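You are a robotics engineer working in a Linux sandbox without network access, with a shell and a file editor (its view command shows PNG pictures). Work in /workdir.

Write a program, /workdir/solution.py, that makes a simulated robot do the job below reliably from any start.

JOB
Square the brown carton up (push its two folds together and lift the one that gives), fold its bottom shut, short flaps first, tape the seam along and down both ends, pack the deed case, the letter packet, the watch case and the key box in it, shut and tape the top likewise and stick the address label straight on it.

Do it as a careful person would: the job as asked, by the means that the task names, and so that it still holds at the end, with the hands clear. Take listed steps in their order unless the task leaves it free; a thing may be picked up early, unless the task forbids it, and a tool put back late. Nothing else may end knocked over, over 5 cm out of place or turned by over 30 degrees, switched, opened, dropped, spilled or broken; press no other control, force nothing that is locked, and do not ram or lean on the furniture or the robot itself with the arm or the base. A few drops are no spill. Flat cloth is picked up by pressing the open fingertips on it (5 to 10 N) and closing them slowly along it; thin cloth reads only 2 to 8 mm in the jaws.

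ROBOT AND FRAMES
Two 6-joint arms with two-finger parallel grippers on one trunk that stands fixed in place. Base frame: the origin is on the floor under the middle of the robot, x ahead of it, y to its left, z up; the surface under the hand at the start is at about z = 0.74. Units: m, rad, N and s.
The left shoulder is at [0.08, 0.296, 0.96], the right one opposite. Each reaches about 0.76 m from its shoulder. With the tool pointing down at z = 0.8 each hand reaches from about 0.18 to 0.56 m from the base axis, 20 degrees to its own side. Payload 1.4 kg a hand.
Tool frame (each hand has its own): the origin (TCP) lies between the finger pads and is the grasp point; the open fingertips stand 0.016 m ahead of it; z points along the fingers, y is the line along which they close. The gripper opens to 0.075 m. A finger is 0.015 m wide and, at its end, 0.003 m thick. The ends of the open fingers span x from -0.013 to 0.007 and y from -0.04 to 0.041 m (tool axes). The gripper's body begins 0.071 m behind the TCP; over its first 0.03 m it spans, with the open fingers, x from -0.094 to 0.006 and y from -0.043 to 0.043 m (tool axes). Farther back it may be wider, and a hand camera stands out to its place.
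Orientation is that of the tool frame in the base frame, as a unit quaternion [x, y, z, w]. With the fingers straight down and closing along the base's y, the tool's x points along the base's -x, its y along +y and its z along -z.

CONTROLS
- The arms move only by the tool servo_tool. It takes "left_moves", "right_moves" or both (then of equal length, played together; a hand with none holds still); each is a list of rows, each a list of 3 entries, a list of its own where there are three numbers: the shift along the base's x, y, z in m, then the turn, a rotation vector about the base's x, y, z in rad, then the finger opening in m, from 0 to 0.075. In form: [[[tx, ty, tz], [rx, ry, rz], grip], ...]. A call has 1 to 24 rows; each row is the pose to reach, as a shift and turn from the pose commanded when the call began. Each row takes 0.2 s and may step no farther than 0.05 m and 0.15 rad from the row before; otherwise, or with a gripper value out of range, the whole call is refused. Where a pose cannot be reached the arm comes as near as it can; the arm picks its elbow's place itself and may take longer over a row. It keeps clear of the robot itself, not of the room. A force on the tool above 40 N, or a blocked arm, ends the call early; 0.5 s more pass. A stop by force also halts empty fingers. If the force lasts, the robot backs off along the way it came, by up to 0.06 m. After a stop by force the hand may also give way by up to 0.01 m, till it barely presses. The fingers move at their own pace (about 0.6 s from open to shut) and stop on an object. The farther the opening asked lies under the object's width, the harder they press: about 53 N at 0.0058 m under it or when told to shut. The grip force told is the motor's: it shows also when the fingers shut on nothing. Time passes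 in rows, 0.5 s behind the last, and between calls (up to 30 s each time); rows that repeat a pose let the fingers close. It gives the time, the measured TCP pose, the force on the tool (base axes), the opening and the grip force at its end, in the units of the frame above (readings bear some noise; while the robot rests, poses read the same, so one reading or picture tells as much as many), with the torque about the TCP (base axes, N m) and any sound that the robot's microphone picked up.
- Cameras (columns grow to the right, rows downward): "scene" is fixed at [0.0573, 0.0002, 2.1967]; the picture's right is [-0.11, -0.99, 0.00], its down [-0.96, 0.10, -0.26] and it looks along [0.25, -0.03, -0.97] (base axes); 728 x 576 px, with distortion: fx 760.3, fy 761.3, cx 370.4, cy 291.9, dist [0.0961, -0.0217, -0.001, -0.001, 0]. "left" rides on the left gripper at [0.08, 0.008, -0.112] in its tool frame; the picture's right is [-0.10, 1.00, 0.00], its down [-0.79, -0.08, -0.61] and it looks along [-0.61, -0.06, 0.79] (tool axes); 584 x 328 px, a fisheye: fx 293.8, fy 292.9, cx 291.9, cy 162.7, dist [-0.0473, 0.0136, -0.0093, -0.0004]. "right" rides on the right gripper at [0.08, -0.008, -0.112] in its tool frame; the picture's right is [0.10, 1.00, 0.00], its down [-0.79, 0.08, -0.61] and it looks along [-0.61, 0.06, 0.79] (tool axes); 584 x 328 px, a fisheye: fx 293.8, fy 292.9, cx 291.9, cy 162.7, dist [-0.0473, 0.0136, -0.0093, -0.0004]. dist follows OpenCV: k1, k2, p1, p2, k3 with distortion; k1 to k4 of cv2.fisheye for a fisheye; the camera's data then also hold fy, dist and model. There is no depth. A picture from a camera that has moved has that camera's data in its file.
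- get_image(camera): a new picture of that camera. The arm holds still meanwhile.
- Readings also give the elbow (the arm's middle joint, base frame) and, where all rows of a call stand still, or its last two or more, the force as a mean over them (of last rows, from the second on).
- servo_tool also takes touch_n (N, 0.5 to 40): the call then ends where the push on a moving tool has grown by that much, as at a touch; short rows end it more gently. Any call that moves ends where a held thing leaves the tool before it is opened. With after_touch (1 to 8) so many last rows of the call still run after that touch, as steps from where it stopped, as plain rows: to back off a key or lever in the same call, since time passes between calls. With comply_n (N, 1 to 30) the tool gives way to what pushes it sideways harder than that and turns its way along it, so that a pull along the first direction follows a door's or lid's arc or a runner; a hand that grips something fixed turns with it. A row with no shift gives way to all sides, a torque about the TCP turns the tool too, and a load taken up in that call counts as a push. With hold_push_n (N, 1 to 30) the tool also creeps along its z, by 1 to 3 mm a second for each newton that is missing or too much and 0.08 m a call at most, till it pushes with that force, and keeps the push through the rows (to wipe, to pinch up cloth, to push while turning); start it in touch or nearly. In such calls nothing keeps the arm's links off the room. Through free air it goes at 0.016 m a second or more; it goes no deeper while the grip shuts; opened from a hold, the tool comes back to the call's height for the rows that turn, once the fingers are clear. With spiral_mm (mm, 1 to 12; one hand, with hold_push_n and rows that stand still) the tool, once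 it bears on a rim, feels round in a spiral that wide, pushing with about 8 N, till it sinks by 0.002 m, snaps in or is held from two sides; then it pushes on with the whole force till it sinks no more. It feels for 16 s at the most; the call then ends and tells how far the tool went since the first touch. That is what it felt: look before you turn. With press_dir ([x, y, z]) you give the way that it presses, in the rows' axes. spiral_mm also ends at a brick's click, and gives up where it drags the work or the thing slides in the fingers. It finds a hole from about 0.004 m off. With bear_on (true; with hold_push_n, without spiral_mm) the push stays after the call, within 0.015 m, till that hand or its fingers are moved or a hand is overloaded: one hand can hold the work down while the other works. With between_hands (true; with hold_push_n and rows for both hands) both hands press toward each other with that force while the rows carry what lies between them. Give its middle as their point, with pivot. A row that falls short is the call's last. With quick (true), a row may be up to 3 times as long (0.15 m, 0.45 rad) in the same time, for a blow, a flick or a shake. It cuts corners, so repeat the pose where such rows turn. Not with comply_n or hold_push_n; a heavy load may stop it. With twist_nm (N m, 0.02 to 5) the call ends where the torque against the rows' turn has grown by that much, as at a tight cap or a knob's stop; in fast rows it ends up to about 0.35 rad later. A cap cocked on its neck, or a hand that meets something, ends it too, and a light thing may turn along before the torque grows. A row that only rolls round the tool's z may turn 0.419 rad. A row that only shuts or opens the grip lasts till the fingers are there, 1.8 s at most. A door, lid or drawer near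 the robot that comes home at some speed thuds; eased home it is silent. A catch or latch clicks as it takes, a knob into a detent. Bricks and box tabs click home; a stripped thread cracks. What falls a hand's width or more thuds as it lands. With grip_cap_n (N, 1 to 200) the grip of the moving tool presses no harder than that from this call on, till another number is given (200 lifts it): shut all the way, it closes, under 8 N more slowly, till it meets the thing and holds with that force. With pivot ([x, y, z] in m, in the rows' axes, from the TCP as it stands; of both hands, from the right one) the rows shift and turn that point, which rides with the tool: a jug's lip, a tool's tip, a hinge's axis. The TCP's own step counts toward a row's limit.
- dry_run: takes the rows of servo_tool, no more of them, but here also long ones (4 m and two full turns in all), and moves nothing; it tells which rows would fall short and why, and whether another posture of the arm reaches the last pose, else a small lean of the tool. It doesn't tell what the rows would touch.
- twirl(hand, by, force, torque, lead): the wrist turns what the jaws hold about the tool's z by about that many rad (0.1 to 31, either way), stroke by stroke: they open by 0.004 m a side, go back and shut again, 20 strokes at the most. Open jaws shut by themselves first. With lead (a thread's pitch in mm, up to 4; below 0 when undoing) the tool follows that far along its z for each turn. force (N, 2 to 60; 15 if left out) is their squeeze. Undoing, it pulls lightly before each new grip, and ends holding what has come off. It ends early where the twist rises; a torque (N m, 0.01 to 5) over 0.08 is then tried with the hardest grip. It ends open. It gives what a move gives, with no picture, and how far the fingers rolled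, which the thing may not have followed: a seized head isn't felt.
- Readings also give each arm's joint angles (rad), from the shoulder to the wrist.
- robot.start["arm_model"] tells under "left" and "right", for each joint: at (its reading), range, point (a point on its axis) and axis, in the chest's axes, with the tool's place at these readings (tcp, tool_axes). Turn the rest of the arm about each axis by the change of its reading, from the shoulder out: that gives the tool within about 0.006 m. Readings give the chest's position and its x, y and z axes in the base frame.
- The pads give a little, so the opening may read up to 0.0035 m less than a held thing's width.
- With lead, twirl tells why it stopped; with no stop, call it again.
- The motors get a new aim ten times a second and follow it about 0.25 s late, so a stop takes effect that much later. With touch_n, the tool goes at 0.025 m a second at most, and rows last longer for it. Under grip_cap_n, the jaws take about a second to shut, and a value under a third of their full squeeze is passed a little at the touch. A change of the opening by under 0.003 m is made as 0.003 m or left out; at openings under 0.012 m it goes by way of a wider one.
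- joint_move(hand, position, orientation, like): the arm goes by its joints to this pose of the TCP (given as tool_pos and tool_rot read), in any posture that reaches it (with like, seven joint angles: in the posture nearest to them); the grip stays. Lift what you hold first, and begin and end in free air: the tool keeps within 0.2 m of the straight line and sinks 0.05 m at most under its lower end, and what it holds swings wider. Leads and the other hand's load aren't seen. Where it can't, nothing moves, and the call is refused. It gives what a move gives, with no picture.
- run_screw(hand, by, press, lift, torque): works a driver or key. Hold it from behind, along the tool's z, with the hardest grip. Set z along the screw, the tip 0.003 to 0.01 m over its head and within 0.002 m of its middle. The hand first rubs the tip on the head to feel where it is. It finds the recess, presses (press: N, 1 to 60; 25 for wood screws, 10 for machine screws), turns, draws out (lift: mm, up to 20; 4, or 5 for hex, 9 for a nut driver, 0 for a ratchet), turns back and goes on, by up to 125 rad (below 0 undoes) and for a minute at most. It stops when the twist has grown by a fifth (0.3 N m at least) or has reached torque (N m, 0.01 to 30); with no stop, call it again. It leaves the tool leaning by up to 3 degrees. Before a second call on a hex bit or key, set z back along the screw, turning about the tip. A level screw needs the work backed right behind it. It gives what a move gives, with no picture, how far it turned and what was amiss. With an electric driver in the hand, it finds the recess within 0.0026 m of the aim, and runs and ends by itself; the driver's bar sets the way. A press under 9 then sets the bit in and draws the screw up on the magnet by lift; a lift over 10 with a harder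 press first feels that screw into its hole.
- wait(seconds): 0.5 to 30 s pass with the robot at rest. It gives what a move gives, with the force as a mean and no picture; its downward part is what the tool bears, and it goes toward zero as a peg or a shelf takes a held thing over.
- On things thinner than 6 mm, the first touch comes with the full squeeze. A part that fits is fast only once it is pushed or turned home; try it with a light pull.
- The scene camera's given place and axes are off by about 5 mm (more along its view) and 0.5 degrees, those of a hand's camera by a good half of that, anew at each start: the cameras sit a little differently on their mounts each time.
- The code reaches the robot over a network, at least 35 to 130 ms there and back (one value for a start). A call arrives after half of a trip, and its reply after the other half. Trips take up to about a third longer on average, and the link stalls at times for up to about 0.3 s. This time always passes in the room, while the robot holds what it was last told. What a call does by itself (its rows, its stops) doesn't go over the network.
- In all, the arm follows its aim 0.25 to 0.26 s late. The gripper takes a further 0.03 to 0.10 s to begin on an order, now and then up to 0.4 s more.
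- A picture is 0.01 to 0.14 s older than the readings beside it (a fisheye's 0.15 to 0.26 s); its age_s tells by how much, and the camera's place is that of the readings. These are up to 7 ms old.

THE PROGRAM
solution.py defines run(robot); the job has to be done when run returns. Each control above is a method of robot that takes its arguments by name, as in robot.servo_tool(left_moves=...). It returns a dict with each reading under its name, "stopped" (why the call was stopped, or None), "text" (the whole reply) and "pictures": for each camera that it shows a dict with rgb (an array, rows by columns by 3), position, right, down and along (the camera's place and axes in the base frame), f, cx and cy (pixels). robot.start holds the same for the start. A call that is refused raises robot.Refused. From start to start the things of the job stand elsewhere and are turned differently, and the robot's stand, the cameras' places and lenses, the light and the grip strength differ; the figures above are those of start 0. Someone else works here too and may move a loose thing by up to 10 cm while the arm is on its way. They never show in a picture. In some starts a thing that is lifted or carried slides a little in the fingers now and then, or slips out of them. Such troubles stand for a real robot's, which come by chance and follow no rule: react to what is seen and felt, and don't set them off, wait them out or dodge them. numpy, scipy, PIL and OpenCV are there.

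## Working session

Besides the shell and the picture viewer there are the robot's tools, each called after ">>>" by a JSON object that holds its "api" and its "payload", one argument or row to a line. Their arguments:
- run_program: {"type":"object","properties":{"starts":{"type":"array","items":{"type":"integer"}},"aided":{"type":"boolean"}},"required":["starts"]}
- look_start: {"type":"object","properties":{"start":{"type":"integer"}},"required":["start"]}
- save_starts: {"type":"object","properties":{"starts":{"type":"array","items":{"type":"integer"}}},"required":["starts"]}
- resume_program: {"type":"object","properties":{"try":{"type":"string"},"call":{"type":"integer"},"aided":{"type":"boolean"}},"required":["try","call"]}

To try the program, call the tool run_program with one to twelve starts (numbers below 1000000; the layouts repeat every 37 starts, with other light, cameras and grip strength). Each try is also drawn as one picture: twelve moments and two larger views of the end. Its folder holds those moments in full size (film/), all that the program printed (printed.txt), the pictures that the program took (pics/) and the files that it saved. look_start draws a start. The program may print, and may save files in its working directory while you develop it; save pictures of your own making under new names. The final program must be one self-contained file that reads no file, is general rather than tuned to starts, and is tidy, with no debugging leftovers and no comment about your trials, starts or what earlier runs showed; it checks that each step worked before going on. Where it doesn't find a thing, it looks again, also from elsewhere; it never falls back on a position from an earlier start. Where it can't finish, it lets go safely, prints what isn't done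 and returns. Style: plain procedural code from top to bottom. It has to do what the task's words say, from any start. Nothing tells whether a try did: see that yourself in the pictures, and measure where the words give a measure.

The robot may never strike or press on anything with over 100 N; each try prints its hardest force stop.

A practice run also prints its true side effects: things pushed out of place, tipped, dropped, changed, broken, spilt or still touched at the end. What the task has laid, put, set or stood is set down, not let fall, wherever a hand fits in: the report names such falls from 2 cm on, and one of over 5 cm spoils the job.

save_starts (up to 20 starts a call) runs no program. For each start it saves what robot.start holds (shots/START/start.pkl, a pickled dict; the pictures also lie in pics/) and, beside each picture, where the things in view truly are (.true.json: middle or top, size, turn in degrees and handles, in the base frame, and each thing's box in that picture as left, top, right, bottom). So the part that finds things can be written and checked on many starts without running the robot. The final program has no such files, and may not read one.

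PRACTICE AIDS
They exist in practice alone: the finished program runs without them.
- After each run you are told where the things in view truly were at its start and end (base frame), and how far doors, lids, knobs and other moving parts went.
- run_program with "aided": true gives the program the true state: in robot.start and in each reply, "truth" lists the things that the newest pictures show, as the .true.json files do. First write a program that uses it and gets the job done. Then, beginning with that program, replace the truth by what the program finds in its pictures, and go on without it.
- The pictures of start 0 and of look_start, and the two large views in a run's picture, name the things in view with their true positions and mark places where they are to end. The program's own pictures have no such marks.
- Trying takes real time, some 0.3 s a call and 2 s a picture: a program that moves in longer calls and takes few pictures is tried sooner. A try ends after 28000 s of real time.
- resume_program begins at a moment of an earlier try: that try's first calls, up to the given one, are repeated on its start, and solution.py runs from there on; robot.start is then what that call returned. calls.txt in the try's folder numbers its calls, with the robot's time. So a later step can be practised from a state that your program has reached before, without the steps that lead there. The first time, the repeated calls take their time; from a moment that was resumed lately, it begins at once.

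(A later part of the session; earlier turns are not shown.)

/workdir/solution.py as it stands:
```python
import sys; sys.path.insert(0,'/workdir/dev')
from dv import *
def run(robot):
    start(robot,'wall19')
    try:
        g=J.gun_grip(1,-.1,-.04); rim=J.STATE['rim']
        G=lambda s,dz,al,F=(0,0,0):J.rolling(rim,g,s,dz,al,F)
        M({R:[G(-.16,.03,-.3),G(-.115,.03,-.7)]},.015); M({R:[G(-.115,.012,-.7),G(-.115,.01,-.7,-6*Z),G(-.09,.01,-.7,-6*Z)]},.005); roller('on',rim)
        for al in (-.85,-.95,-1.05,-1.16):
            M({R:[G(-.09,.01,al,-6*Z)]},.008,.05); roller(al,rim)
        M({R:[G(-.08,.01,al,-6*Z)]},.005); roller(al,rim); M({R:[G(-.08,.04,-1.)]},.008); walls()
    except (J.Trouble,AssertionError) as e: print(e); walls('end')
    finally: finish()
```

```bash
cd /workdir; cat dev/dv.py dev/ck.py dev/fake.py
```

```text
"""dev harness: builds the program from src/, adds logging, checkpoints and truth"""
import glob,os,pickle,sys,types,copy
import numpy as np
np.set_printoptions(precision=3,suppress=True,linewidth=170)
def source(): return ''.join(open(f).read() for f in sorted(glob.glob('/workdir/dev/src/*.py')))
J=types.ModuleType('job'); open('/tmp/job.py','w').write(source()); exec(compile(source(),'/tmp/job.py','exec'),J.__dict__)
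STOPLEN=[110]; TR={}; LOG=[]; VIEWS=[]
def fake(): return type(J.STATE['robot'].robot).__name__=='Fake'
class Spy:
    def __init__(s,r): s.robot=r; s.start=r.start; s.Refused=r.Refused
    def servo_tool(s,**k):
        r=s.robot.servo_tool(**k)
        if r['stopped']: print('   STOP t%.0f'%r['time_s'],r['stopped'][:STOPLEN[0]])
        for l in r['text'].split('\n'):
            if 'stops so far' not in l and not l.startswith(('time_s','left_','right_','chest','left joints','right joints','stopped')): print('   NOTE t%.0f'%r['time_s'],l[:170])
        return r
    def wait(s,**k): return s.robot.wait(**k)
    def get_image(s,camera):
        r=s.robot.get_image(camera=camera)
        for t in r.get('truth') or []: TR[t['name']]=t
        s.last=r; return r
_play=J.play
def play(paths,jaws=(),**k):
    worst={}
    for h,P in paths.items():
        o=J.other_hand(h)
        for i,p in enumerate(P):
            op=paths[o][min(i,len(paths[o])-1)] if o in paths else J.ARM[o]['aim']
            names=['table','plate']+[n for n,t in J.THINGS.items() for b in t['boxes']]+['arm','ik']
            g=np.r_[J.gaps(h,p,J.arm_balls(o,op,J.ARM[o]['opening'])),min(J.reach_margin(h,p),.01)]; g[0]+=.006; g[-2]+=.005
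            for n,d in zip(names,g):
                if n not in QUIET and d<worst.get((h[0],n),(-.001,))[0]: worst[h[0],n]=(round(float(d),3),i,len(P))
    if worst: print('   WARN',worst)
    if not fake() and any(n=='plate' and v[0]<-.012 or n=='ik' and v[0]<-.1 for (h,n),v in worst.items()): raise RuntimeError('plate or ik')
    ok=_play(paths,jaws,**k)
    if ok and not fake():
        for h in paths:
            q=J.joints_for(h,J.ARM[h]['sent'])
            if q is not None: LOG.append((h,q,J.read_joints(h),J.motor_torques(h)))
    return ok
QUIET={'carton'}
J.play=play
_look=J.look
def look(c):
    v=_look(c); VIEWS.append(v); v['rgb']=J.STATE['robot'].last['pictures'][c]['rgb']; v['lens']={k:x for k,x in J.STATE['robot'].last['pictures'][c].items() if k!='rgb'}
    v['truth']=J.STATE['robot'].last.get('truth'); v['arm']=copy.deepcopy(J.ARM); v['t']=J.STATE['reply']['time_s']; return v
J.look=look
def start(robot,name=None):
    spy=Spy(robot)
    if 'left_tool_pos' not in spy.start: spy.start=robot.wait(seconds=.5)
    J.begin(spy)
    if name:
        a,b,c,t=pickle.load(open('/workdir/dev/ck/%s.pkl'%name,'rb')); J.STATE.update(a); J.ARM.update(b); J.THINGS.update(c); TR.update(t)
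        if fake(): robot.cmd={h:J.ARM[h]['sent'] for h in J.HANDS}; J.STATE['reply']=robot.out()
def state(): return {k:v for k,v in J.STATE.items() if k not in('robot','reply') and k[0]!='rays'}
def mark(name):
    if fake(): return
    J.pause()
    pickle.dump((state(),J.ARM,J.THINGS,TR),open('/workdir/dev/ck/%s.pkl'%name,'wb'))
    open('/workdir/dev/ck/%s.txt'%name,'w').write('%s %.1f'%(os.getcwd(),J.STATE['reply']['time_s']))
def finish():
    if fake(): return
    pickle.dump(([{k:x for k,x in v.items() if k not in('rays','colour')} for v in VIEWS],LOG,state(),J.ARM,J.THINGS),open('views.pkl','wb'))
def st(h,tag=''):
    if fake(): return
    p,R=J.true_pose(h); a=J.ARM[h]['aim']; r=J.STATE['reply']
    print(tag,h[0],'t%.0f'%r['time_s'],p,'err',((p-a[0])*1000).round(1),np.degrees(J.rotvec(R@a[1].T)).round(1),'F',r[h+'_force'],'w',r[h+'_gripper_width'])
def carton(tag='',cam='scene'):
    J.look(cam); out=[]
    for t in J.STATE['robot'].last.get('truth') or []:
        n=t['name']
        if n=='brown carton': out.append('C %s yaw %s tilt %s'%(t['centre'],t['yaw'],t['tilt']))
        elif n=='brown carton inside': out.append('I %s'%t['top'])
        elif n.startswith('brown carton') and 'now' in t and abs(t['now'])>=1 and 'back wall' not in n: out.append(''.join(w[:2] for w in n.split()[2:4])+' %.0f'%t['now'])
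    print(tag,'' if fake() else ' | '.join(sorted(out)))
def load(run):
    """offline: views of a run, with the program's state as at its end"""
    d=sorted(glob.glob('/workdir/runs/*'),key=os.path.getmtime)[-1] if run=='last' else glob.glob('/workdir/runs/%s*'%run)[0]
    V,L,a,b,c=pickle.load(open(d+'/views.pkl','rb'))
    for k in [k for k in J.STATE if k[0]=='rays']: del J.STATE[k]
    J.STATE.update(a); J.ARM.update(b); J.THINGS.clear(); J.THINGS.update(c)
    for v in V:
        if v['camera']!='scene': J.STATE['reply']={v['camera']+'_joint angles':np.insert(v['joints'],2,0)}
        v.update(J.view_of(v['camera'],dict(v['lens'],rgb=v['rgb'])))
    return V,L
def pixels(v,P):
    import cam
    c=dict(v['lens']); p,R=J.camera_pose(v); c['position']=p; c['right'],c['down'],c['along']=R.T; c['dist']=np.array(c['dist']); c['rgb']=v['rgb']
    return c if P is None else cam.project(c,P)
def from_truth(s):
    from layouts import truth
    T=dict(TR) if s is None else {**truth(s),**TR}
    for n,(size,_) in J.GOODS.items():
      if n in T: J.note(n,[*T[n]['centre'][:2],np.radians(T[n]['yaw'])],J.standing(size))
    t=T['address label']; a=np.radians(t['yaw']+90); J.note('feeder',[t['centre'][0]+.026*np.cos(a),t['centre'][1]+.026*np.sin(a),a],J.standing(J.FEEDER))
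    if 'red tape gun' not in T: return
    t=T['red tape gun']; J.note('gun',[*t['centre'][:2],np.radians(t['yaw'])],J.standing([.11,.11,.06])+[.033,.007,0],J.standing([.13,.022,.045])+[-.088,-.017,0],J.standing([.07,.05,.06])+[.12,-.037,0])
X,Y,Z=np.eye(3); rad=np.radians; deg=np.degrees

def walls(t=''):
    J.look('scene'); r=J.STATE['reply']
    if fake(): return
    new={x['name'][13:]:x for x in J.STATE['robot'].last.get('truth') or [] if x['name'].startswith('brown carton ')}
    a=[180-x['now'] if n=='back wall' else x['now'] for n,x in new.items() if n.endswith('wall') and 'now' in x]
    print(t,'t%.0f'%r['time_s'],r['left_force'],r['right_force'],'a',a[:1],*['%s%s'%(h[0],new[h+' wall']['centre']) for h in ('left','right','back') if h+' wall' in new][:2],
      *['%s%s %.0f'%(h[0],e[0],new['%s %s flap'%(h,e)]['now']) for e in('bottom','top') for h in('left','right','front','back') if abs(new.get('%s %s flap'%(h,e),{'now':0})['now'])>=1])
    return a[0] if a else None

def true_rim(look=True):
    if look: J.look('scene')
    l,r=(np.array(TR['brown carton %s wall'%h]['centre']) for h in J.HANDS); d=l-r
    yaw=np.arctan2(-d[0],d[1]); c=(l+r)/2+[0,0,.051]-np.array(GAUGE)
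    J.note('carton',[c[0],c[1],yaw],J.standing([.17,.26,c[2]-.74+.08]))
    return c,J.yawed(yaw)
GAUGE=[.007,.004,0]

def gun_spot():
    t=TR['red tape gun']; return np.array([t['centre'][0]-GAUGE[0],t['centre'][1]-GAUGE[1],rad(t['yaw'])])
def gun(tag='',cams=('scene',)):
    for c in cams:
        J.look(c)
        if fake(): return
        for t in J.STATE['robot'].last.get('truth') or []:
            if 'tape' in t['name'] or 'gun' in t['name']: print(tag,c,{k:v for k,v in t.items() if k not in('box',)})
def P(*a,**k): assert J.play(*a,**k)
def M(*a,**k): assert J.move(*a,**k)
R,L='right','left'

def roller(tag,rim):
    if fake(): return
    p,A=J.true_pose(R); r=(p+A@J.ARM[R]['point']-rim[0])@rim[1]; a=J.ARM[R]['aim']; w=(a[0]+a[1]@J.ARM[R]['point']-rim[0])@rim[1]; rp=J.STATE['reply']
    print(tag,'t%.0f'%rp['time_s'],'roller',(r*1000).round(0),'err',((r-w)*1000).round(1),'rot',deg(J.rotvec(A@a[1].T)).round(1),'F',rp['right_force'],rp['right_ft_torque'])
import sys,glob,os
for n in sys.argv[1:] or [os.path.basename(f)[:-4] for f in sorted(glob.glob('/workdir/dev/ck/*.txt'),key=os.path.getmtime)[-12:]]:
    d,t=open('/workdir/dev/ck/%s.txt'%n).read().split()
    L=[l.split() for l in open(d+'/calls.txt') if 'wait' in l]
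    print(n,os.path.basename(d),min(L,key=lambda l:abs(float(l[1])-float(t))))
"""kinematic stand-in: python fake.py START [lx,ly,lz rx,ry,rz]"""
import sys,pickle,importlib.util
sys.path.insert(0,'/workdir/dev')
from kin import *
from layouts import truth
class Fake:
    class Refused(Exception): pass
    fake=True
    def __init__(s,n,start=None):
        s.start=start or pickle.load(open(f'/workdir/shots/{n}/start.pkl','rb')); s.T=list(truth(n).values()); s.start['truth']=s.T
        s.r=dict(s.start); s.cmd={h:(np.array(s.r[h+'_tool_pos']),Rot.from_quat(s.r[h+'_tool_rot']).as_matrix()) for h in('left','right')}
    def out(s):
        r=dict(s.r); r['stopped']=None; r['text']='time_s'
        for h,(p,R) in s.cmd.items():
            r[h+'_tool_pos']=p; r[h+'_tool_rot']=Rot.from_matrix(R).as_quat(); q=ik(h,p,R)
            if q is not None: r[h+'_joint angles']=np.insert(q,2,0)
            r[h+'_mean force']=[0,0,0]
        return r
    def servo_tool(s,left_moves=None,right_moves=None,**kw):
        for h,m in (('left',left_moves),('right',right_moves)):
            if m:
                a=np.array([[0,0,0]]+[r[0] for r in m]); assert np.linalg.norm(np.diff(a,axis=0),axis=1).max()<=(.15 if kw.get('quick') else .05)
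                s.cmd[h]=(s.cmd[h][0]+m[-1][0],rv(m[-1][1])@s.cmd[h][1]); s.r[h+'_gripper_width']=m[-1][2]
        s.r['time_s']+=.2*len(left_moves or right_moves)+.6
        return s.out()
    def wait(s,seconds): s.r['time_s']+=seconds; return s.out()
    def get_image(s,camera): return {'pictures':s.start['pictures'],'truth':s.T}
if __name__=='__main__':
    f=Fake(int(sys.argv[1]))
    D=np.array([[-1,0,0],[0,1,0],[0,0,-1.]])
    for h,a in zip(('left','right'),sys.argv[2:]):
        f.cmd[h]=(np.array(eval(a),float),D)
    f.start.update(f.out())
    sp=importlib.util.spec_from_file_location('s','/workdir/solution.py'); m=importlib.util.module_from_spec(sp); sp.loader.exec_module(m); m.run(f)
    print('time',f.r['time_s'])
```

```bash
cd /workdir; for r in 047 050 054 056 057 059 062; do echo "#### $r"; cat runs/${r}_start19/solution.py; done; cat dev/seq_clamp.py
```

```text
#### 047
import sys; sys.path.insert(0,'/workdir/dev')
from dv import *
def run(robot):
    start(robot,'free19')
    try:
        QUIET.update(['gun']); T=J.together; a=rad(63.8)
        rim=(np.array([.395,-.012,.922]),J.yawed(.087)); both=lambda *n,**k:{h:J.pinching(h,*n,**k) for h in J.HANDS}
        for h in J.HANDS: J.ARM[h]['opening']=.05
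        J.travel(both(rim,a,reach=.1,tilt=.4)); J.move(T([both(rim,a)]),step=.015); J.set_opening(J.HANDS,0); walls('pinch')
        rim=(np.array([.40,-.012,.922]),np.eye(3))
        J.move(T([both(rim,rad(100))]),turn=.08); walls('over'); J.move(T([both(rim)]),turn=.08); walls('sq'); mark('pinch19')
        R='right'
        J.play({R:[J.pinching(R,rim,fold=f) for f in np.linspace(0,.35,5)]}); walls('.45')
        J.play({R:[J.pushing(R,rim,.35+.4*t,-.35+.35*t,.014+.026*t,2,tilt=.3-.2*t) for t in np.linspace(0,1,8)]},{R:.04}); walls('.75')
        for a,b in ((.75,1.57),(1.57,2.0)):
            J.play({R:[J.pushing(R,rim,f,np.interp(f,[.75,1.57,2],[0,.2,.2]),.04,3) for f in np.linspace(a,b,8)]}); walls(b)
            J.play({R:[J.pushing(R,rim,f,.2,.04,0) for f in np.linspace(b,.5,8)]}); walls('back')
    except J.Trouble as e: print(e)
    finally: finish()
#### 050
import sys; sys.path.insert(0,'/workdir/dev')
from dv import *
def run(robot):
    start(robot,'pinch19')
    try:
        QUIET.update(['gun']); T=J.together; R,L='right','left'; O=J.on_flap
        rim=(np.array([.40,-.012,.922]),J.yawed(-.02))
        J.move(T([J.astride_short_flaps(rim,rad(93))]),turn=.08); walls('sq')
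        def braced(h,poses):
            o=J.other_hand(h); a=J.ARM[o]['aim']
            return {h:poses,o:[(a[0],a[1],-p[2]*[1,1,0]*(1.2 if p[2][1]*J.SIDE[h]<0 else .3)) for p in poses]}
        def short(h,tops):
            sd=J.SIDE[h]*Y; F=4.5
            J.play({h:[O(h,rim,sd,f,-f) for f in np.linspace(0,.3,4)]})
            J.play(braced(h,[O(h,rim,sd,.3+.45*t,-.3+.3*t,.3-.2*t,.014+.026*t,F,.05+.015*t) for t in np.linspace(0,1,8)]),{h:.04}); walls('.75')
            a=.75
            for top in tops:
                J.play(braced(h,[O(h,rim,sd,f,np.interp(f,[.75,1.57,2],[0,.2,.0]),.1,.04,F,np.interp(f,[1.4,2.3],[.065,.045])) for f in np.linspace(a,top,10)])); walls(top); st(h)
                a=.5
                if top>1.3: J.play(braced(h,[O(h,rim,sd,f,.2,.1,.04,0,.06) for f in np.linspace(top,.5,8)])); walls('back')
                else: a=top
        short(R,(1.2,2.35)); mark('r19')
    except J.Trouble as e: print(e)
    finally: finish()
#### 054
import sys; sys.path.insert(0,'/workdir/dev')
from dv import *
def run(robot):
    start(robot,'r19')
    try:
        QUIET.update(['gun']); T=J.together; R,L='right','left'; O=J.on_flap
        rim=(np.array([.40,-.012,.922]),J.yawed(-.02)); J.note('carton',[.4,-.012,0],J.standing([.17,.25,.262]))
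        def play(*a,**k): assert J.play(*a,**k)
        def move(*a,**k): assert J.move(*a,**k)
        def braced(h,poses):
            o=J.other_hand(h); a=J.ARM[o]['aim']; own=a[2]*Z if len(a)>2 else 0
            return {h:poses,o:[(a[0],a[1],own-p[2]*[1,1,0]) for p in poses]}
        move({R:[O(R,rim,-Y,0,.3,.3,.04,reach=.1),J.shifted(O(R,rim,-Y,0,.5,.3,.04,reach=.08),-.08*Y)]})
        E=lambda f,reach,aside,w=.003,tilt=1.3,F=0:J.shifted(O(R,rim,X,f,-f,tilt,.003,0,reach,aside),0,-F*Z)
        J.travel({R:E(0,.055,.145,tilt=1.15)}); move({R:[E(0,.05,.065),E(0,.01,.065,F=3)]},.012); J.set_opening([R],0); walls('held'); mark('one19')
        h=L; sd=Y
        play({h:[O(h,rim,sd,f,-f) for f in np.linspace(0,.3,4)]})
        play(braced(h,[O(h,rim,sd,.3+.45*t,-.3+.3*t,.3-.2*t,.014+.026*t,6,.05+.015*t) for t in np.linspace(0,1,8)]),{h:.04})
        play(braced(h,[O(h,rim,sd,f,np.interp(f,[.75,1.57],[0,.2]),.1,.04,4.5,.065,np.interp(f,[.75,1.6],[.015,.05])) for f in np.linspace(.75,1.65,10)])); walls('left')
        play({R:[E(f,.01,.065,F=3) for f in np.linspace(0,.75,9)]}); walls('roll'); st(R); mark('roll19')
        move({L:[O(L,rim,Y,1.2,.3,.1,.04,0,.065,.05),J.shifted(O(L,rim,Y,0,.5,.2,.04,reach=.07,aside=.04),.08*Y)]}); walls('off')
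        def side(h,sd,f,F=0,gap=0,reach=.06,aside=0):
            p=O(h,rim,sd,f,.1,1.0,0,F,reach,aside); return J.shifted(p,rim[1]@(sd*(gap+.005*np.cos(f))),p[2])
        J.ARM[L]['opening']=0; J.travel({L:side(L,-X,0,0,.04,.07,.02)}); move({L:[side(L,-X,0,aside=.02)]},.01)
        play(braced(L,[side(L,-X,f,7,aside=.02) for f in np.linspace(0,1.57,16)])); walls('near'); mark('near19')
    except (J.Trouble,AssertionError) as e: print(e); walls('end')
    finally: finish()
#### 056
import sys; sys.path.insert(0,'/workdir/dev')
from dv import *
def run(robot):
    start(robot,'roll19')
    try:
        QUIET.update(['gun']); T=J.together; R,L='right','left'; O=J.on_flap
        rim=(np.array([.40,-.010,.922]),J.yawed(-.04)); J.note('carton',[.4,-.012,0],J.standing([.17,.25,.262]))
        def play(*a,**k): assert J.play(*a,**k)
        def move(*a,**k): assert J.move(*a,**k)
        def braced(h,poses,share=1):
            o=J.other_hand(h); a=J.ARM[o]['aim']; own=a[2]*Z if len(a)>2 else 0
            return {h:poses,o:[(a[0],a[1],own-share*p[2]*[1,1,0]) for p in poses]}
        E=lambda f,reach,aside,w=.003,tilt=1.3,F=0:J.shifted(O(R,rim,X,f,-f,tilt,.003,0,reach,aside),0,-F*Z)
        def side(h,sd,f,F=0,gap=0,reach=.06,aside=0,lean=.1,w=0):
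            p=O(h,rim,sd,f,lean,1.0,-w,F,reach,aside); return J.shifted(p,rim[1]@(sd*(gap+.005*np.cos(f))),p[2])
        move({L:[O(L,rim,Y,1.2,.3,.1,.04,0,.065,.05),J.shifted(O(L,rim,Y,0,.5,.2,.04,reach=.07,aside=.04),.08*Y)]}); walls('off')
        N=lambda f,F=0,gap=0,reach=.058,lean=.3,w=.075:side(L,-X,f,F,gap,reach,.02,lean,w)
        J.ARM[L]['opening']=0; J.travel({L:N(0,0,.04,.07,.1,0)}); move({L:[N(0,lean=.1,w=0)]},.01)
        play(braced(L,[N(1.57*t,7,lean=.1+.2*t,w=.075*t) for t in np.linspace(0,1,16)]),{L:.075}); walls('near')
        play({R:[E(f,.02,.07) for f in np.linspace(.7,.25,5)]},{R:.02}); move({R:[E(.25,.05,.08,tilt=1.2),E(.25,.055,.15,tilt=1.15)]},.015); walls('out')
        J.ARM[R]['opening']=0; move({R:[side(R,X,0,0,.02,.06,.15),side(R,X,0,0,.02,.06,.02),side(R,X,.2,0,0,.06,.02)]},.02)
        play(braced(R,[side(R,X,f,7,aside=.02) for f in np.linspace(.2,1.57,15)])); walls('far'); st(R); st(L); mark('far19')
        play({L:[N(1.57,7,lean=.3-.4*min(1,2*t),w=.075-.055*t) for t in np.linspace(0,1,7)]},{L:.02})
        def astride(w,lean,y,F,x0):
            A=J.rot([0,-lean,0])@J.axes_from(-Z*np.cos(1.)-Y*np.sin(1.),Y); near=np.array([x0,y,.003])
            return J.tip_pose(rim[0]+rim[1]@(near+J.rot([0,-lean,0])@X*w/2),rim[1]@A,-F*Z)
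        move({L:[astride(.02,.3,.03,7,-.038)]},.01)
        play({L:[astride(.02+.03*t,.3,.04,7,-.038+.013*t) for t in np.linspace(0,1,6)]},{L:.05}); move({L:[astride(.05,0,.04,10,-.025)]},.01,.06); walls('astride')
        move({R:[J.shifted(J.ARM[R]['aim'],.01*Z),J.shifted(J.ARM[R]['aim'],.05*Z-.08*Y)],L:[astride(.05,0,.04,13,-.025)]},.01); walls('alone'); st(L); J.look(L); J.look(R); mark('shut19')
    except (J.Trouble,AssertionError) as e: print(e); walls('end')
    finally: finish()
#### 057
import sys; sys.path.insert(0,'/workdir/dev')
from dv import *
def run(robot):
    start(robot,'shut19')
    try:
        J.note('carton',[.407,-.01,-.1],J.standing([.17,.25,.185]))
        J.travel({R:(np.array([.36,-.33,.90]),J.DOWN)}); J.set_opening([R],.06); J.pause(); gun('a',[R]); print(J.STATE['table edge'])
        s=gun_spot() if not fake() else np.array([.45,-.3,.2]); J.THINGS.pop('gun',None)
        g=J.gun_grip(0,0,-.045)
        M({R:[J.at_gun(s,g,.06),J.at_gun(s,g)]},.02); J.set_opening([R],0); st(R); J.carry_gun(g)
        s2=np.array([.30,-.39,rad(65)])
        M({R:[J.at_gun(s,g,.06),J.at_gun(s2,g,.06),J.at_gun(s2,g,.01)]},.02); M({R:[J.at_gun(s2,g,0)]},.004); J.carry_nothing(R); P({R:[J.ARM[R]['aim']]}); J.set_opening([R],.06)
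        M({R:[J.at_gun(s2,g,.12)]}); J.pause(); gun('b',[R]); s2=gun_spot() if not fake() else s2; mark('staged19')
        g=J.gun_grip(1,.45,-.036)
        J.travel({R:J.at_gun(s2,g,.1)}); M({R:[J.at_gun(s2,g)]},.02); J.set_opening([R],0); st(R); gun('c',[R]); J.carry_gun(g)
        M({R:[J.at_gun(s2,g,.15)]},.02); J.pause(); gun('d',[R]); mark('gun19')
    except (J.Trouble,AssertionError) as e: print(e); walls('end')
    finally: finish()
#### 059
import sys; sys.path.insert(0,'/workdir/dev')
from dv import *
def run(robot):
    start(robot,'gun19')
    try:
        def astride(rim,y,F,tilt=1.):
            return J.tip_pose(rim[0]+rim[1]@[0,y,.0005],rim[1]@J.axes_from(-Z*np.cos(tilt)-Y*np.sin(tilt),Y),-F*Z)
        rim=(np.array([.46,-.10,.9245]),J.yawed(rad(10))); g=J.gun_grip(1,.45,-.036)
        M({L:[astride(rim,.04,13)]},.008); walls('slid'); st(L)
        if not fake(): rim=true_rim(False); rim[0][2]=.9245; print(rim[0],deg(J.rotvec(rim[1])))
        G=lambda s,dz,al,F=(0,0,0):J.rolling(rim,g,s,dz,al,F)
        M({L:[astride(rim,.1,13)]},.008); walls('slid'); st(L)
        if not fake(): rim=true_rim(False); rim[0][2]=.9245; print(rim[0],deg(J.rotvec(rim[1])))
        def br(poses):
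            a=J.ARM[L]['aim']; return {R:poses,L:[(a[0],a[1],-20*Z-p[2]*[1,1,0]) for p in poses]}
        J.travel({R:G(-.16,-.04,.05)}); J.STATE['rim']=rim; mark('wall19')
        M(br([G(-.135,-.04,.05),G(-.135,-.04,.05,1.5*Y),G(-.135,-.04,.05,3*Y)]),.005); J.pause(); st(R)
        M(br([G(-.135,-.015,.05,3*Y),G(-.135,0,.05,1*Y),G(-.132,.01,.05),G(-.12,.012,.1,-3*Z),G(-.11,.012,.1,-8*Z),G(0,.012,.1,-8*Z)]),.005); st(R); walls('top'); mark('half19')
        for al in (-.2,-.5,-.7,-.9,-1.1):
            M({R:[G(0,.012,al,-8*Z)]},.01,.06); st(R,str(al)); J.look('scene')
        M({R:[G(.01,.06,-.9)]},.005); st(R); J.look('scene'); M({R:[G(0,.1,-.9)]},.005); J.look('scene')
    except (J.Trouble,AssertionError) as e: print(e); walls('end')
    finally: finish()
#### 062
import sys; sys.path.insert(0,'/workdir/dev')
from dv import *
def run(robot):
    start(robot,'wall19')
    try:
        g=J.gun_grip(1,-.1,-.04); rim=J.STATE['rim']
        G=lambda s,dz,al,F=(0,0,0):J.rolling(rim,g,s,dz,al,F)
        gun('x',[R,'scene']); roller('free',rim)
        M({R:[G(-.135,-.05,.0),G(-.135,-.05,.0,.7*Y)]},.005); roller('wall.7',rim)
        M({R:[G(-.135,-.035,.0,.7*Y)]},.005); roller('up.7',rim)
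        M({R:[G(-.135,-.035,.0,1.5*Y),G(-.135,-.02,.0,1.5*Y)]},.005); roller('up1.5',rim)
        M({R:[G(-.135,-.02,.0,2.5*Y),G(-.135,-.005,.0,2.5*Y)]},.005); roller('up2.5',rim)
        M({R:[G(-.135,.004,0),G(-.135,.022,.1),G(-.118,.022,.1),G(-.118,.012,.1,-2*Z)]},.005); roller('on',rim)
        s=-.118
        for F in (2,4,8,14,2):
            M({R:[G(s,.012,.1,-F*Z),G(s+.03,.012,.1,-F*Z)]},.005); s+=.03; roller('F%d'%F,rim)
        walls(); mark('half19')
    except (J.Trouble,AssertionError) as e: print(e); walls('end')
    finally: finish()
import sys; sys.path.insert(0,'/workdir/dev')
from dv import *
def run(robot):
    start(robot)
    try:
        J.park(); v=J.look('scene'); J.find_table_edge(v); from_truth(4); J.find_flat_carton(v)
        print(J.calibrate(),J.THINGS['carton']['spot']); QUIET.add('gun')
        s0=J.THINGS['carton']['spot']; s1=np.array([.41,.07,0]); T=J.together; F=J.folds_held
        def show(t):
            J.look('scene'); r=J.STATE['reply']
            if not fake(): print(t,'t%.0f'%r['time_s'],r['left_force'],r['right_force'],TR['brown carton back wall']['centre'],TR['brown carton back wall']['now'],[TR.get('brown carton %s wall'%h,{}).get('centre') for h in J.HANDS])
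        for h in J.HANDS: J.ARM[h]['opening']=0
        J.travel(F(s0,0,lean=.1,gap=.012,above=.06)); J.move(T([F(s0,0,lean=.1,gap=.012,above=.01)]))
        J.move(T([F(s0,0,lean=.1,gap=.012),F(s0,6,lean=.1)]),step=.004)
        J.move(T([F(s1,6,lean=.1)]),step=.015); J.move(T([F(s1,0,gap=.006)]))
        J.play(T([F(s1,f) for f in np.linspace(2,16,6)]+[F(s1,16,a) for a in np.linspace(.035,.2,5)])); show('open')
        J.play(T([F(s1,np.interp(a,[.2,.6,1.57],[14,6,6]),a) for a in np.linspace(.2,np.pi/2,16)]))
        mid=J.placed(np.array([0,0,.083]),s1); A=J.yawed(s1[2]); g=(0,.025,-1.13)
        C=lambda f,gap=0,g=g:J.clamped(mid,A,g,f,gap)
        J.move({'left':[F(s1,0,1.57,gap=.02,above=.002)['left'],F(s1,0,1.57,gap=.025,above=.05)['left'],C(0,.02)['left']]}); J.set_opening(['left'],.06)
        J.move({'left':[C(0,.001)['left']]},step=.01)
        J.move({'right':[C(1.5,0,(0,.055,-1.13))['right']]},step=.015,turn=.08)
        J.ARM['right']['opening']=.06; J.move({'right':[C(1.5)['right']]},step=.008)
        J.move(T([C(1.5),C(4),C(8),C(12)]),step=.006); show('clamp'); mark('clamp%d'%(1000*J.ARM['left']['offset'][3]))
        P=lambda f,up,F=12:J.clamped(np.array([.41,.07-.05*f/1.57,.74+.131*np.sin(f)+.083*np.cos(f)+up]),J.rot([0,f,0]),g,F)
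        for a,b in ((0,.3),(.3,.8),(.8,np.pi/2)):
            J.move(T([P(f,.015) for f in np.linspace(a,b,5)]),step=.015,turn=.08); show(b)
        J.move(T([P(np.pi/2,0)]),step=.004); show('down'); mark('stood%d'%(1000*J.ARM['left']['offset'][3]))
    finally: finish()
```

```bash
cd /workdir; cat dev/src/c_see.py dev/src/d_things.py; cat /tmp/s.py; cat dev/layouts.py dev/sheet.py
```

```text
# ---------------------------------------------------------------- pictures
# Colours are (log red/green, log blue/green, log green), each less the table top's.

COLOURS = {
    "table": lambda r, b, v: (np.hypot(r, b) < 0.08) & (v > -1.1),
    "card": lambda r, b, v: (r > 0.24) & (r < 0.62) & (b < -0.15) & (b > -0.52) & (b < 0.25 - r),
    "tape": lambda r, b, v: (r > 0.36) & (r < 0.95) & (b < -0.52),
    "red": lambda r, b, v: (r > 0.72) & (b < -0.06) & (b > -0.35),
    "wine": lambda r, b, v: (r > 0.6) & (b > -0.06) & (b < 0.11),
    "pink": lambda r, b, v: (r > 0.36) & (b > 0.06) & (b > 0.3 * r - 0.07) & (b < 0.7 * r) & (v > -0.6),
    "blue": lambda r, b, v: (b > 0.28) & (r < 0.25) & (r > -0.15) & (v < -0.2),
    "green": lambda r, b, v: (r < -0.04) & (b < -0.1) & (r + b < -0.2),
    "white": lambda r, b, v: (r > 0.13) & (r < 0.36) & (abs(b) < 0.14) & (v > 0.15),
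    "dark": lambda r, b, v: (r > 0.1) & (r < 0.3) & (b > -0.05) & (b < 0.2) & (v < -0.25),
}


def pixel_rays(picture):
    """The direction of every pixel in the camera's axes."""
    rows, columns = np.indices(picture["rgb"].shape[:2])
    x, y = (columns - picture["cx"]) / picture["f"], (rows - picture["cy"]) / picture["fy"]
    k = picture["dist"]
    if picture["model"] == "fisheye":
        angle = radius = np.hypot(x, y) + 1e-9
        for _ in range(10):
            angle = radius / np.polyval([*k[3::-1], 1], angle ** 2)
        return np.dstack([np.sin(angle) * x / radius, np.sin(angle) * y / radius, np.cos(angle)])
    a, b = x, y
    for _ in range(10):
        r2 = a * a + b * b
        scale = np.polyval([k[4], k[1], k[0], 1], r2)
        a, b = ((x - 2 * k[2] * a * b - k[3] * (r2 + 2 * a * a)) / scale,
                (y - k[2] * (r2 + 2 * b * b) - 2 * k[3] * a * b) / scale)
    return unit(np.dstack([a, b, np.ones_like(a)]))


def camera_pose(view, errors=None):
    """Where a picture was truly taken from, given the errors of the arm and of the camera's mount."""
    place, axes = view["given"]
    if view["camera"] == "scene":
        mount = STATE.get("scene mount", np.zeros(6)) if errors is None else errors
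        return place + mount[:3], rot(mount[3:]) @ axes
    arm = ARM[view["camera"]]
    offset, shift, mount = (arm["offset"], arm["shift"], arm["mount"]) if errors is None else np.split(errors, [6, 9])
    read, true = view["tool"], chain(view["camera"], view["joints"] + offset)
    return (true[0] + shift + true[1] @ (read[1].T @ (place - read[0]) + mount[:3]),
            true[1] @ rot(mount[3:]) @ read[1].T @ axes)


def on_level(view, rays, height):
    """Where rays meet a level plane; far away if they don't."""
    place, axes = camera_pose(view)
    rays = rays @ axes.T
    return place + rays * ((height - place[2]) / np.minimum(rays[..., 2:], -1e-3))


def view_of(camera, picture):
    if ("rays", camera) not in STATE:
        STATE["rays", camera] = pixel_rays(picture)
    view = {"camera": camera, "rays": STATE["rays", camera], "f": picture["f"],
            "given": (np.array(picture["position"], float),
                      np.column_stack([picture[name] for name in ("right", "down", "along")]))}
    if camera in HANDS:
        view.update(joints=read_joints(camera), tool=chain(camera, read_joints(camera))[:2])
    logs = np.log(cv2.GaussianBlur(picture["rgb"].astype(np.float32), (0, 0), 0.7) + 6)
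    colour = np.dstack([logs[..., 0] - logs[..., 1], logs[..., 2] - logs[..., 1], logs[..., 1]])
    ground = on_level(view, view["rays"][::3, ::3], TABLE)
    sample = colour[::3, ::3][(abs(ground[..., 0] - 0.5) < 0.2) & (abs(ground[..., 1]) < 0.65)]
    sample = sample[sample[:, 2] > 3.8]
    known = STATE["table"].get(camera)
    if known is None:
        known = np.median(sample[abs(sample[:, 0] - np.percentile(sample[:, 0], 10)) < 0.05], axis=0)
    sample = sample[np.hypot(*(sample[:, :2] - known[:2]).T) < 0.06]
    if len(sample) > 400:
        known = np.r_[np.median(sample[:, :2], axis=0), np.percentile(sample[:, 2], 65)]
    STATE["table"][camera] = known
    view["colour"] = colour - known.astype(np.float32)
    return view


def look(camera):
    return view_of(camera, STATE["robot"].get_image(camera=camera)["pictures"][camera])


def mask_of(view, *names):
    return np.any([COLOURS[name](*view["colour"].transpose(2, 0, 1)) for name in names], axis=0)


def grown(mask, pixels):
    kernel = cv2.getStructuringElement(cv2.MORPH_ELLIPSE, (2 * abs(pixels) + 1,) * 2)
    return (cv2.dilate if pixels > 0 else cv2.erode)(mask.astype(np.uint8), kernel) > 0


def blobs(view, mask, height, join=2):
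    """The patches of a mask that lie over the table, largest first: (area, points at that height, mask)."""
    ground = on_level(view, view["rays"], height)
    mask = mask & (ground[..., 0] > STATE.get("table edge", 0.15) - 0.03) & (ground[..., 0] < 0.9)
    mask &= abs(ground[..., 1]) < 0.8
    area = abs(np.cross(np.gradient(ground, axis=0), np.gradient(ground, axis=1))[..., 2])
    count, labels = cv2.connectedComponents(grown(mask, join).astype(np.uint8))
    areas = np.bincount(labels[mask], area[mask], count)
    patches = [(areas[i], mask & (labels == i)) for i in np.argsort(-areas)[:6] if i and areas[i] > 5e-5]
    return [(size, ground[patch], patch) for size, patch in patches]


def outline(view, inside, outside=None, level=0.13, measure=None):
    """Rays along the border between two masks, placed between the pixels by the colour's change."""
    outside = mask_of(view, "table") if outside is None else outside
    measure = (np.hypot(view["colour"][..., 0], view["colour"][..., 1]) if measure is None else measure) - level
    border = grown(inside, 3) & grown(outside, 3)
    found = []
    for down, right in ((1, 0), (0, 1)):
        height, width = border.shape[0] - down, border.shape[1] - right
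        a, b = measure[:height, :width], measure[down:, right:]
        at = border[:height, :width] & border[down:, right:] & (a * b < 0)
        share = (a[at] / (a[at] - b[at]))[:, None]
        found.append(view["rays"][:height, :width][at] * (1 - share) + view["rays"][down:, right:][at] * share)
    found = unit(np.vstack(found))
    return found[::len(found) // 500 + 1]


def rim_edges(rays, corners):
    """For each ray, the two corners (in camera axes) of the nearest edge of a convex body's outline."""
    first, second = np.nonzero(~np.eye(len(corners), dtype=bool))
    normals = unit(np.cross(corners[first], corners[second]) + 1e-15)
    rim = np.flatnonzero((normals @ corners.T).max(1) < 1e-9)
    nearest = rim[(rays @ normals[rim].T).argmax(1)]
    return first[nearest], second[nearest]


def fit_outlines(outlines, model, start, spread, tolerances=(16, 8, 4, 2, 1.2, 1.2)):
    """Adjusts numbers till convex bodies match outlines (view, rays). model(numbers) gives for each outline
    the camera's pose and the body's corners. Returns the numbers and each outline's misses in pixels."""
    def seen(numbers):
        return [(corners - pose[0]) @ pose[1] for pose, corners in model(numbers)]

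    def misses(numbers, edges):
        return [view["f"] * (rays * unit(np.cross(corners[i], corners[j]))).sum(1)
                for (view, rays), corners, (i, j) in zip(outlines, seen(numbers), edges)]

    numbers, spread = np.array(start, float), np.asarray(spread, float)
    for tolerance in np.repeat(tolerances, 2):
        edges = [rim_edges(rays, corners) for (_, rays), corners in zip(outlines, seen(numbers))]
        miss = np.concatenate(misses(numbers, edges))
        slopes = np.column_stack([(np.concatenate(misses(numbers + 1e-5 * e, edges)) - miss) * 1e5
                                  for e in np.eye(len(numbers))])
        weighted = slopes.T * (0.1 / (tolerance ** 2 + miss ** 2) / (1 + (miss / tolerance / 2) ** 2))
        numbers = numbers - np.linalg.solve(weighted @ slopes + np.diag(spread ** -2),
                                            weighted @ miss + (numbers - start) / spread ** 2)
    edges = [rim_edges(rays, corners) for (_, rays), corners in zip(outlines, seen(numbers))]
    return numbers, misses(numbers, edges)


def placed(corners, spot):
    """A body's corners when it stands on the table at a spot (x, y, turn)."""
    return corners @ yawed(spot[2]).T + [spot[0], spot[1], TABLE]


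def fit_on_table(outlines, bodies, starts, spread=(0.05, 0.05, 0.6)):
    """The best spot of a thing, one body an outline, and the share of the outlines that it explains."""
    cameras = [camera_pose(view) for view, _ in outlines]
    fits = [fit_outlines(outlines, lambda spot: [(c, placed(b, spot)) for c, b in zip(cameras, bodies)], start, spread)
            for start in starts]
    return max(((spot, (abs(np.concatenate(miss)) < 1.5).mean()) for spot, miss in fits), key=lambda fit: fit[1])


def viewing_pose(hand, eyes, target, twist=0.0, raised=0.2):
    """A free pose with the hand's camera at one of the eyes and the target clear of the fingers, or None."""
    s = SIDE[hand]
    mount = axes_from([-0.61, -0.06 * s, 0.79], np.array([-0.1 * s, 1, 0]))
    beside = balls_now(other_hand(hand))
    for eye in np.array(eyes, float):
        choices = []
        for roll in np.arange(0, 2 * np.pi, 0.15):
            axes = axes_from(target - eye, unit([0.3, 0.5, 0.1])) @ yawed(roll) @ rot([-raised, 0, 0]) @ mount.T
            pose = (eye - axes @ [0.08, 0.008 * s, -0.112], axes)
            if reach_margin(hand, pose) > 0.12:
                choices.append((abs(joints_for(hand, pose)[5] - twist), roll, pose))
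        for _, _, pose in sorted(choices):
            if gaps(hand, pose, beside, opening=OPEN).min() > 0.025:
                return pose
    return None


def look_from(hand, eyes, target, **options):
    pose = viewing_pose(hand, eyes, np.asarray(target, float), **options)
    if pose is None:
        return None
    travel({hand: pose})
    pause()
    return look(hand)


# ---------------------------------------------------------------- the things on the table

def both_ends(points):
    return np.array([(s * x, y, z) for s in (-1, 1) for x, y, z in points])


# The flat carton about its front wall's middle: x along the tube, y toward the left fold.
# Its flaps differ in length, so each side also has a finer shape of its own.
FLAT = both_ends([(0.13, 0.118, 0.0003), (0.13, 0.118, 0.0069), (0.13, -0.04, 0.0127), (0.13, -0.277, 0.0127),
                  (0.13, -0.277, 0.0061), (0.13, -0.12, 0.0003)])
FLAT_LEFT = both_ends([(0.1306, 0.1184, 0.0003), (0.1306, 0.1184, 0.0033), (0.1264, 0.1184, 0.0069),
                       (0.1306, -0.3, 0.0003), (0.1306, -0.3, 0.0033), (0.1264, -0.3, 0.0222)])
FLAT_RIGHT = both_ends([(0.1306, -0.2772, 0.0127), (0.1306, -0.2772, 0.0095), (0.1264, -0.2772, 0.0061),
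                        (0.1306, 0.2, 0.0127), (0.1306, 0.2, 0.0095), (0.1264, 0.2, -0.0114)])
GOODS = {"deed case": ((0.16, 0.036, 0.036), "wine"), "letter packet": ((0.112, 0.054, 0.024), "pink"),
         "watch case": ((0.075, 0.052, 0.032), "blue"), "key box": ((0.07, 0.045, 0.026), "green")}
FEEDER = np.array([0.12, 0.118, 0.075])


def standing(size):
    return box_corners(np.array(size) / 2) + [0, 0, size[2] / 2]


def note(name, spot, *bodies):
    """Remembers where a thing stands, and the boxes round its bodies that the arms keep off."""
    boxes = [(placed((body.max(0) + body.min(0)) / 2, spot), yawed(spot[2]), np.ptp(body, axis=0) / 2) for body in bodies]
    THINGS[name] = {"spot": np.array(spot, float), "boxes": boxes}


def rectangle_round(points):
    """Middle, direction of the long side, length and width of the least rectangle round points."""
    (x, y), (a, b), degrees = cv2.minAreaRect((points[:, :2] * 1000).astype(np.float32))
    return np.array([x / 1000, y / 1000, wrap(np.radians(degrees + (a < b) * 90), np.pi)]), max(a, b) / 1000, min(a, b) / 1000


def flat_outline(view):
    patches = blobs(view, grown(mask_of(view, "card"), -1), TABLE + 0.01, join=4)
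    if not patches or patches[0][0] < 0.01:
        return None, np.zeros((0, 3))
    return patches[0][1], outline(view, grown(patches[0][2], 1), level=0.2)


def find_flat_carton(view):
    points, rays = flat_outline(view)
    if len(rays) < 80:
        return False
    (x, y, turn), _, _ = rectangle_round(points)
    turn = wrap(turn + np.pi / 2, np.pi)
    starts = [[*(yawed(t) @ [0, 0.08, 0] + [x, y, 0])[:2], t] for t in (turn, 0.0)]
    spot, share = fit_on_table([(view, rays)], [FLAT], starts)
    if share > 0.45:
        note("carton", spot, FLAT)
    return share > 0.45


def find_table_edge(view):
    ground = on_level(view, view["rays"][grown(mask_of(view, "table"), -2)], TABLE)
    ground = ground[(abs(ground[:, 1]) < 0.6) & (abs(ground[:, 0] - 0.5) < 0.4)]
    STATE["table edge"] = np.percentile(ground[:, 0], 0.3)


def calibrate():
    """Learns the errors of the joints' readings and of the cameras' mounts from views of the flat carton."""
    views = []
    for hand in HANDS:
        s = SIDE[hand]
        for eye, twist in (((0.3, 0.3, 1.05), 0), ((0.45, 0.25, 1.0), 1.2), ((0.5, 0.08, 1.0), 1.5), ((0.36, 0.02, 1.0), 0),
                           ((0.24, 0.05, 0.98), -1.3), ((0.3, 0.2, 1.12), -1.3), ((0.22, 0.25, 0.98), 0)):
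            middle = placed(np.array([0, -0.08, 0]), THINGS["carton"]["spot"])
            eye = np.array(eye) * [1, s, 1]
            views.append(look_from(hand, [eye, eye + 0.04 * Z, eye + [-0.04, 0.04 * s, 0.04]], middle, twist=twist * s))
        park([hand])
    views.append(look("scene"))
    outlines = [(view, flat_outline(view)[1]) for view in views if view]
    outlines = [(view, rays) for view, rays in outlines if len(rays) > 50]
    bodies = [FLAT] * len(outlines)
    parts = {"scene": slice(3, 9), "left": slice(9, 24), "right": slice(24, 39)}
    arm_spread = [0.011, 0.009, 0.009, 0.02, 0.03, 0.011] + [0.002] * 3 + [0.003] * 3 + [0.004] * 3
    spread = [0.05, 0.05, 0.1] + [0.005] * 3 + [0.007] * 3 + arm_spread * 2
    start = np.r_[THINGS["carton"]["spot"], np.zeros(36)]

    def model(numbers):
        return [(camera_pose(view, numbers[parts[view["camera"]]]), placed(body, numbers))
                for (view, _), body in zip(outlines, bodies)]

    numbers, _ = fit_outlines(outlines, model, start, spread)
    sides = []
    for view, rays in outlines:
        place, axes = camera_pose(view, numbers[parts[view["camera"]]])
        ways = rays @ axes.T
        ground = place + ways * (TABLE + 0.006 - place[2]) / np.minimum(ways[:, 2:], -1e-3)
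        x, y, _ = ((ground - placed(np.zeros(3), numbers)) @ yawed(numbers[2])).T
        sides += [((view, rays[side & (abs(x) > 0.06)]), body) for side, body in ((y > -0.03, FLAT_LEFT), (y < -0.13, FLAT_RIGHT))]
    outlines, bodies = zip(*[side for side in sides if len(side[0][1]) > 5])
    numbers, misses = fit_outlines(outlines, model, start, spread)
    good = [view["camera"] for (view, _), miss in zip(outlines, misses) if (abs(miss) < 1.5).mean() > 0.7]
    if min(good.count(hand) for hand in HANDS) < 9:
        return False
    STATE["scene mount"] = numbers[parts["scene"]]
    for hand in HANDS:
        ARM[hand].update(zip(("offset", "shift", "mount"), np.split(numbers[parts[hand]], [6, 9])))
        ARM[hand]["aim"] = true_pose(hand)
    note("carton", numbers[:3], FLAT)
    return True
import sys; sys.path.insert(0,'/workdir/dev')
from dv import *
import fake as F
J.begin(F.Fake(19))
import itertools
zt=float(sys.argv[1])
HP=[]
for x,y,az,tilt,roll in itertools.product((.06,),(.09,.02),(0,.5,1,1.5),(.4,.7,1.0),np.arange(4)*np.pi/2):
    if tilt>.75 and abs(roll-np.pi)<.1 and y<.05 and az>.6: continue
    o=np.array([np.cos(az),np.sin(az),0]); HP.append((np.array([x,y,0]),J.axes_from(-Z*np.cos(tilt)-o*np.sin(tilt),o)@J.yawed(roll),(y,az,tilt,round(deg(roll)))))
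def score(g,cx,cy,yaw,al):
    m=9; PS=[]; rim=(np.array([cx,cy,zt]),J.yawed(rad(yaw)))
    for a in ((.135,-.045,al),(.145,.02,al),(-.145,-.045,0),(-.135,.02,0),(0,.012,.3)):
        p=J.rolling(rim,g,*a); q=J.joints_for(R,p)
        if q is None: return None
        G=J.gaps(R,p,opening=.022)
        m=min(m,(q-J.JOINT_LOW).min(),(J.JOINT_HIGH-q).min(),q[2]-.45,G[1]*10+.1,G[0]*10+.1); PS.append(p)
        if m<.1: return None
    B=[J.arm_balls(R,p,.022) for p in PS[:2]]; B=(np.vstack([b[0] for b in B]),np.hstack([b[1] for b in B])); best=(-.099,)
    for at,A,tag in HP:
        p=J.tip_pose(rim[0]+rim[1]@at,rim[1]@A)
        if J.reach_margin(L,p)>.12: best=max(best,(J.arms_gap(J.arm_balls(L,p,0),B),tag))
    return best
for al in (.3,.7):
  for beta in (.15,):
    g=J.gun_grip(1,beta,-.04); J.carry_gun(g)
    for yaw in (0,15,30,45,60):
        out=[]
        for cx in (.44,.48,.52):
            out.append(' '.join('  .' if s is None else '%3.0f'%(s[0]*1000) for cy in (-.2,-.15,-.1,-.05,0,.05) for s in [score(g,cx,cy,yaw,al)]))
        print(zt,'al',al,'b',beta,'yaw%3d'%yaw,' | '.join(out))
from cam import *
def truth(s):
    T={}
    for c in ['scene','left','right']:
        for t in json.load(open(f'/workdir/shots/{s}/pics/000_{c}.true.json'))['things']: T[t['name']]=t
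    return T
def topview(c,z=.74,res=.004,x0=.05,x1=1.0,y0=-.75,y1=.75):
    xs=np.arange(x1,x0,-res);ys=np.arange(y1,y0,-res)
    P=np.stack(list(np.meshgrid(xs,ys,indexing='ij'))+[np.full((len(xs),len(ys)),z)],-1)
    uv=project(c,P).astype(np.float32)
    return cv2.remap(c['rgb'],uv[...,0],uv[...,1],cv2.INTER_LINEAR)
if __name__=='__main__':
    ims=[]
    for s in range(37):
        c=load(f'/workdir/shots/{s}/pics/000_scene'); im=topview(c,res=.0045)
        px=lambda x,y:(int((.75-y)/.0045),int((1-x)/.0045))
        for y in(.3,-.3): cv2.circle(im,px(.06,y),3,(255,255,0),-1)
        cv2.rectangle(im,px(.45,.12),px(.29,-.12),(255,0,255),1)
        cv2.putText(im,str(s),(3,15),0,.5,(255,255,0),1); ims.append(im)
    while len(ims)%6: ims.append(ims[0]*0)
    Image.fromarray(np.vstack([np.hstack(ims[i:i+6]) for i in range(0,len(ims),6)])).save('../v/a.png')
import sys,glob,os
from PIL import Image, ImageDraw
# usage: sheet.py run pattern cols scale [crop l,t,r,b] [indices]
def last(): return sorted(glob.glob('/workdir/runs/*'),key=os.path.getmtime)[-1]
a=sys.argv[1:]
run=last() if a[0]=='last' else glob.glob('/workdir/runs/%s*'%a[0])[0]
fs=[]
for pat in a[1].split(','): fs+=glob.glob(run+'/'+(pat if '/' in pat else 'pics/*'+pat)+'*.png')
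fs=sorted(set(fs),key=lambda f:(int(os.path.basename(f).split('_')[0]) if os.path.basename(f)[0].isdigit() else 0,f))
fs=[f for f in fs if not os.path.basename(f).startswith('000_')]
cols=int(a[2]);sc=float(a[3])
crop=tuple(map(int,a[4].split(','))) if len(a)>4 and a[4]!='-' else None
if len(a)>5: fs=eval('fs[%s]'%a[5]) if ':' in a[5] else [fs[int(i)] for i in a[5].split(',')]
ims=[]
for f in fs:
    im=Image.open(f).convert('RGB')
    if crop and (im.size[0]>600 or 'scene' not in a[1]): im=im.crop(crop)
    im=im.resize((int(im.size[0]*sc),int(im.size[1]*sc)),Image.LANCZOS)
    ImageDraw.Draw(im).text((3,3),os.path.basename(f)[:-4],fill=(255,255,0)); ims.append(im)
w=max(i.size[0] for i in ims);h=max(i.size[1] for i in ims)
W=Image.new('RGB',(w*min(cols,len(ims)),h*-(-len(ims)//cols)))
for i,im in enumerate(ims): W.paste(im,((i%cols)*w,(i//cols)*h))
W.save('/workdir/v/a.png'); print(run,len(ims),W.size)
```

```bash
cd /workdir; ls runs/059_start19 runs/059_start19/film runs/065_start19; cat runs/065_start19/solution.py; cat runs/065_start19/printed.txt | head -40; ls runs/*.png 2>/dev/null | tail -3
```

```text
runs/059_start19:
calls.txt
film
film.png
pics
printed.txt
solution.py
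views.pkl

runs/059_start19/film:
00_244s.png
01_248s.png
02_252s.png
03_267s.png
04_272s.png
05_275s.png
06_278s.png
07_280s.png
08_281s.png
09_285s.png
10_288s.png
11_288s.png

runs/065_start19:
calls.txt
film
film.png
pics
printed.txt
solution.py
views.pkl
import sys; sys.path.insert(0,'/workdir/dev')
from dv import *
def run(robot):
    start(robot,'wall19')
    try:
        g=J.gun_grip(1,-.1,-.04); rim=J.STATE['rim']
        G=lambda s,dz,al,F=(0,0,0):J.rolling(rim,g,s,dz,al,F)
        M({R:[G(-.16,.03,-.3),G(-.115,.03,-.7)]},.015); M({R:[G(-.115,.012,-.7),G(-.115,.01,-.7,-6*Z),G(-.09,.01,-.7,-6*Z)]},.005); roller('on',rim)
        for al in (-.85,-.95,-1.05,-1.16):
            M({R:[G(-.09,.01,al,-6*Z)]},.008,.05); roller(al,rim)
        M({R:[G(-.08,.01,al,-6*Z)]},.005); roller(al,rim); M({R:[G(-.08,.04,-1.)]},.008); walls()
    except (J.Trouble,AssertionError) as e: print(e); walls('end')
    finally: finish()
on t262 roller [ -0. -94.   3.] err [-0.  -4.1 -6.5] rot [-1.1  0.6 -0.6] F [-0.8, -0.8, 2.5] [0.58, 0.07, 0.0]
-0.85 t263 roller [  1. -93.   3.] err [ 0.8 -3.3 -6.7] rot [-1.3  0.6 -0.5] F [-0.4, -0.4, 2.2] [0.6, -0.03, 0.07]
-0.95 t264 roller [  2. -93.   6.] err [ 1.7 -3.1 -3.8] rot [-1.3 -0.1 -0.2] F [-0.1, -1.0, 1.9] [0.56, 0.19, 0.07]
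-1.05 t265 roller [  3. -94.   9.] err [ 2.5 -4.5 -1.3] rot [-1.  -0.2 -0.7] F [-0.2, -1.7, 2.1] [0.69, 0.24, 0.12]
-1.16 t266 roller [  5. -95.  11.] err [ 5.2 -4.6  0.8] rot [-0.5 -0.4 -1.3] F [-1.2, -3.6, 5.0] [0.73, 0.27, 0.37]
-1.16 t268 roller [ 13. -92.  11.] err [ 12.7 -12.2   0.7] rot [-0.5 -0.4 -3.5] F [-1.2, -5.6, 2.7] [0.72, 0.17, 0.19]
 t270 [-0.4, 0.1, 15.1] [-1.1, -1.5, -3.1] a [89.3] l[0.421, 0.092, 0.871] b[0.501, -0.032, 0.871] lb 90 rb 90 fb 90 bb 90 ft 6
```

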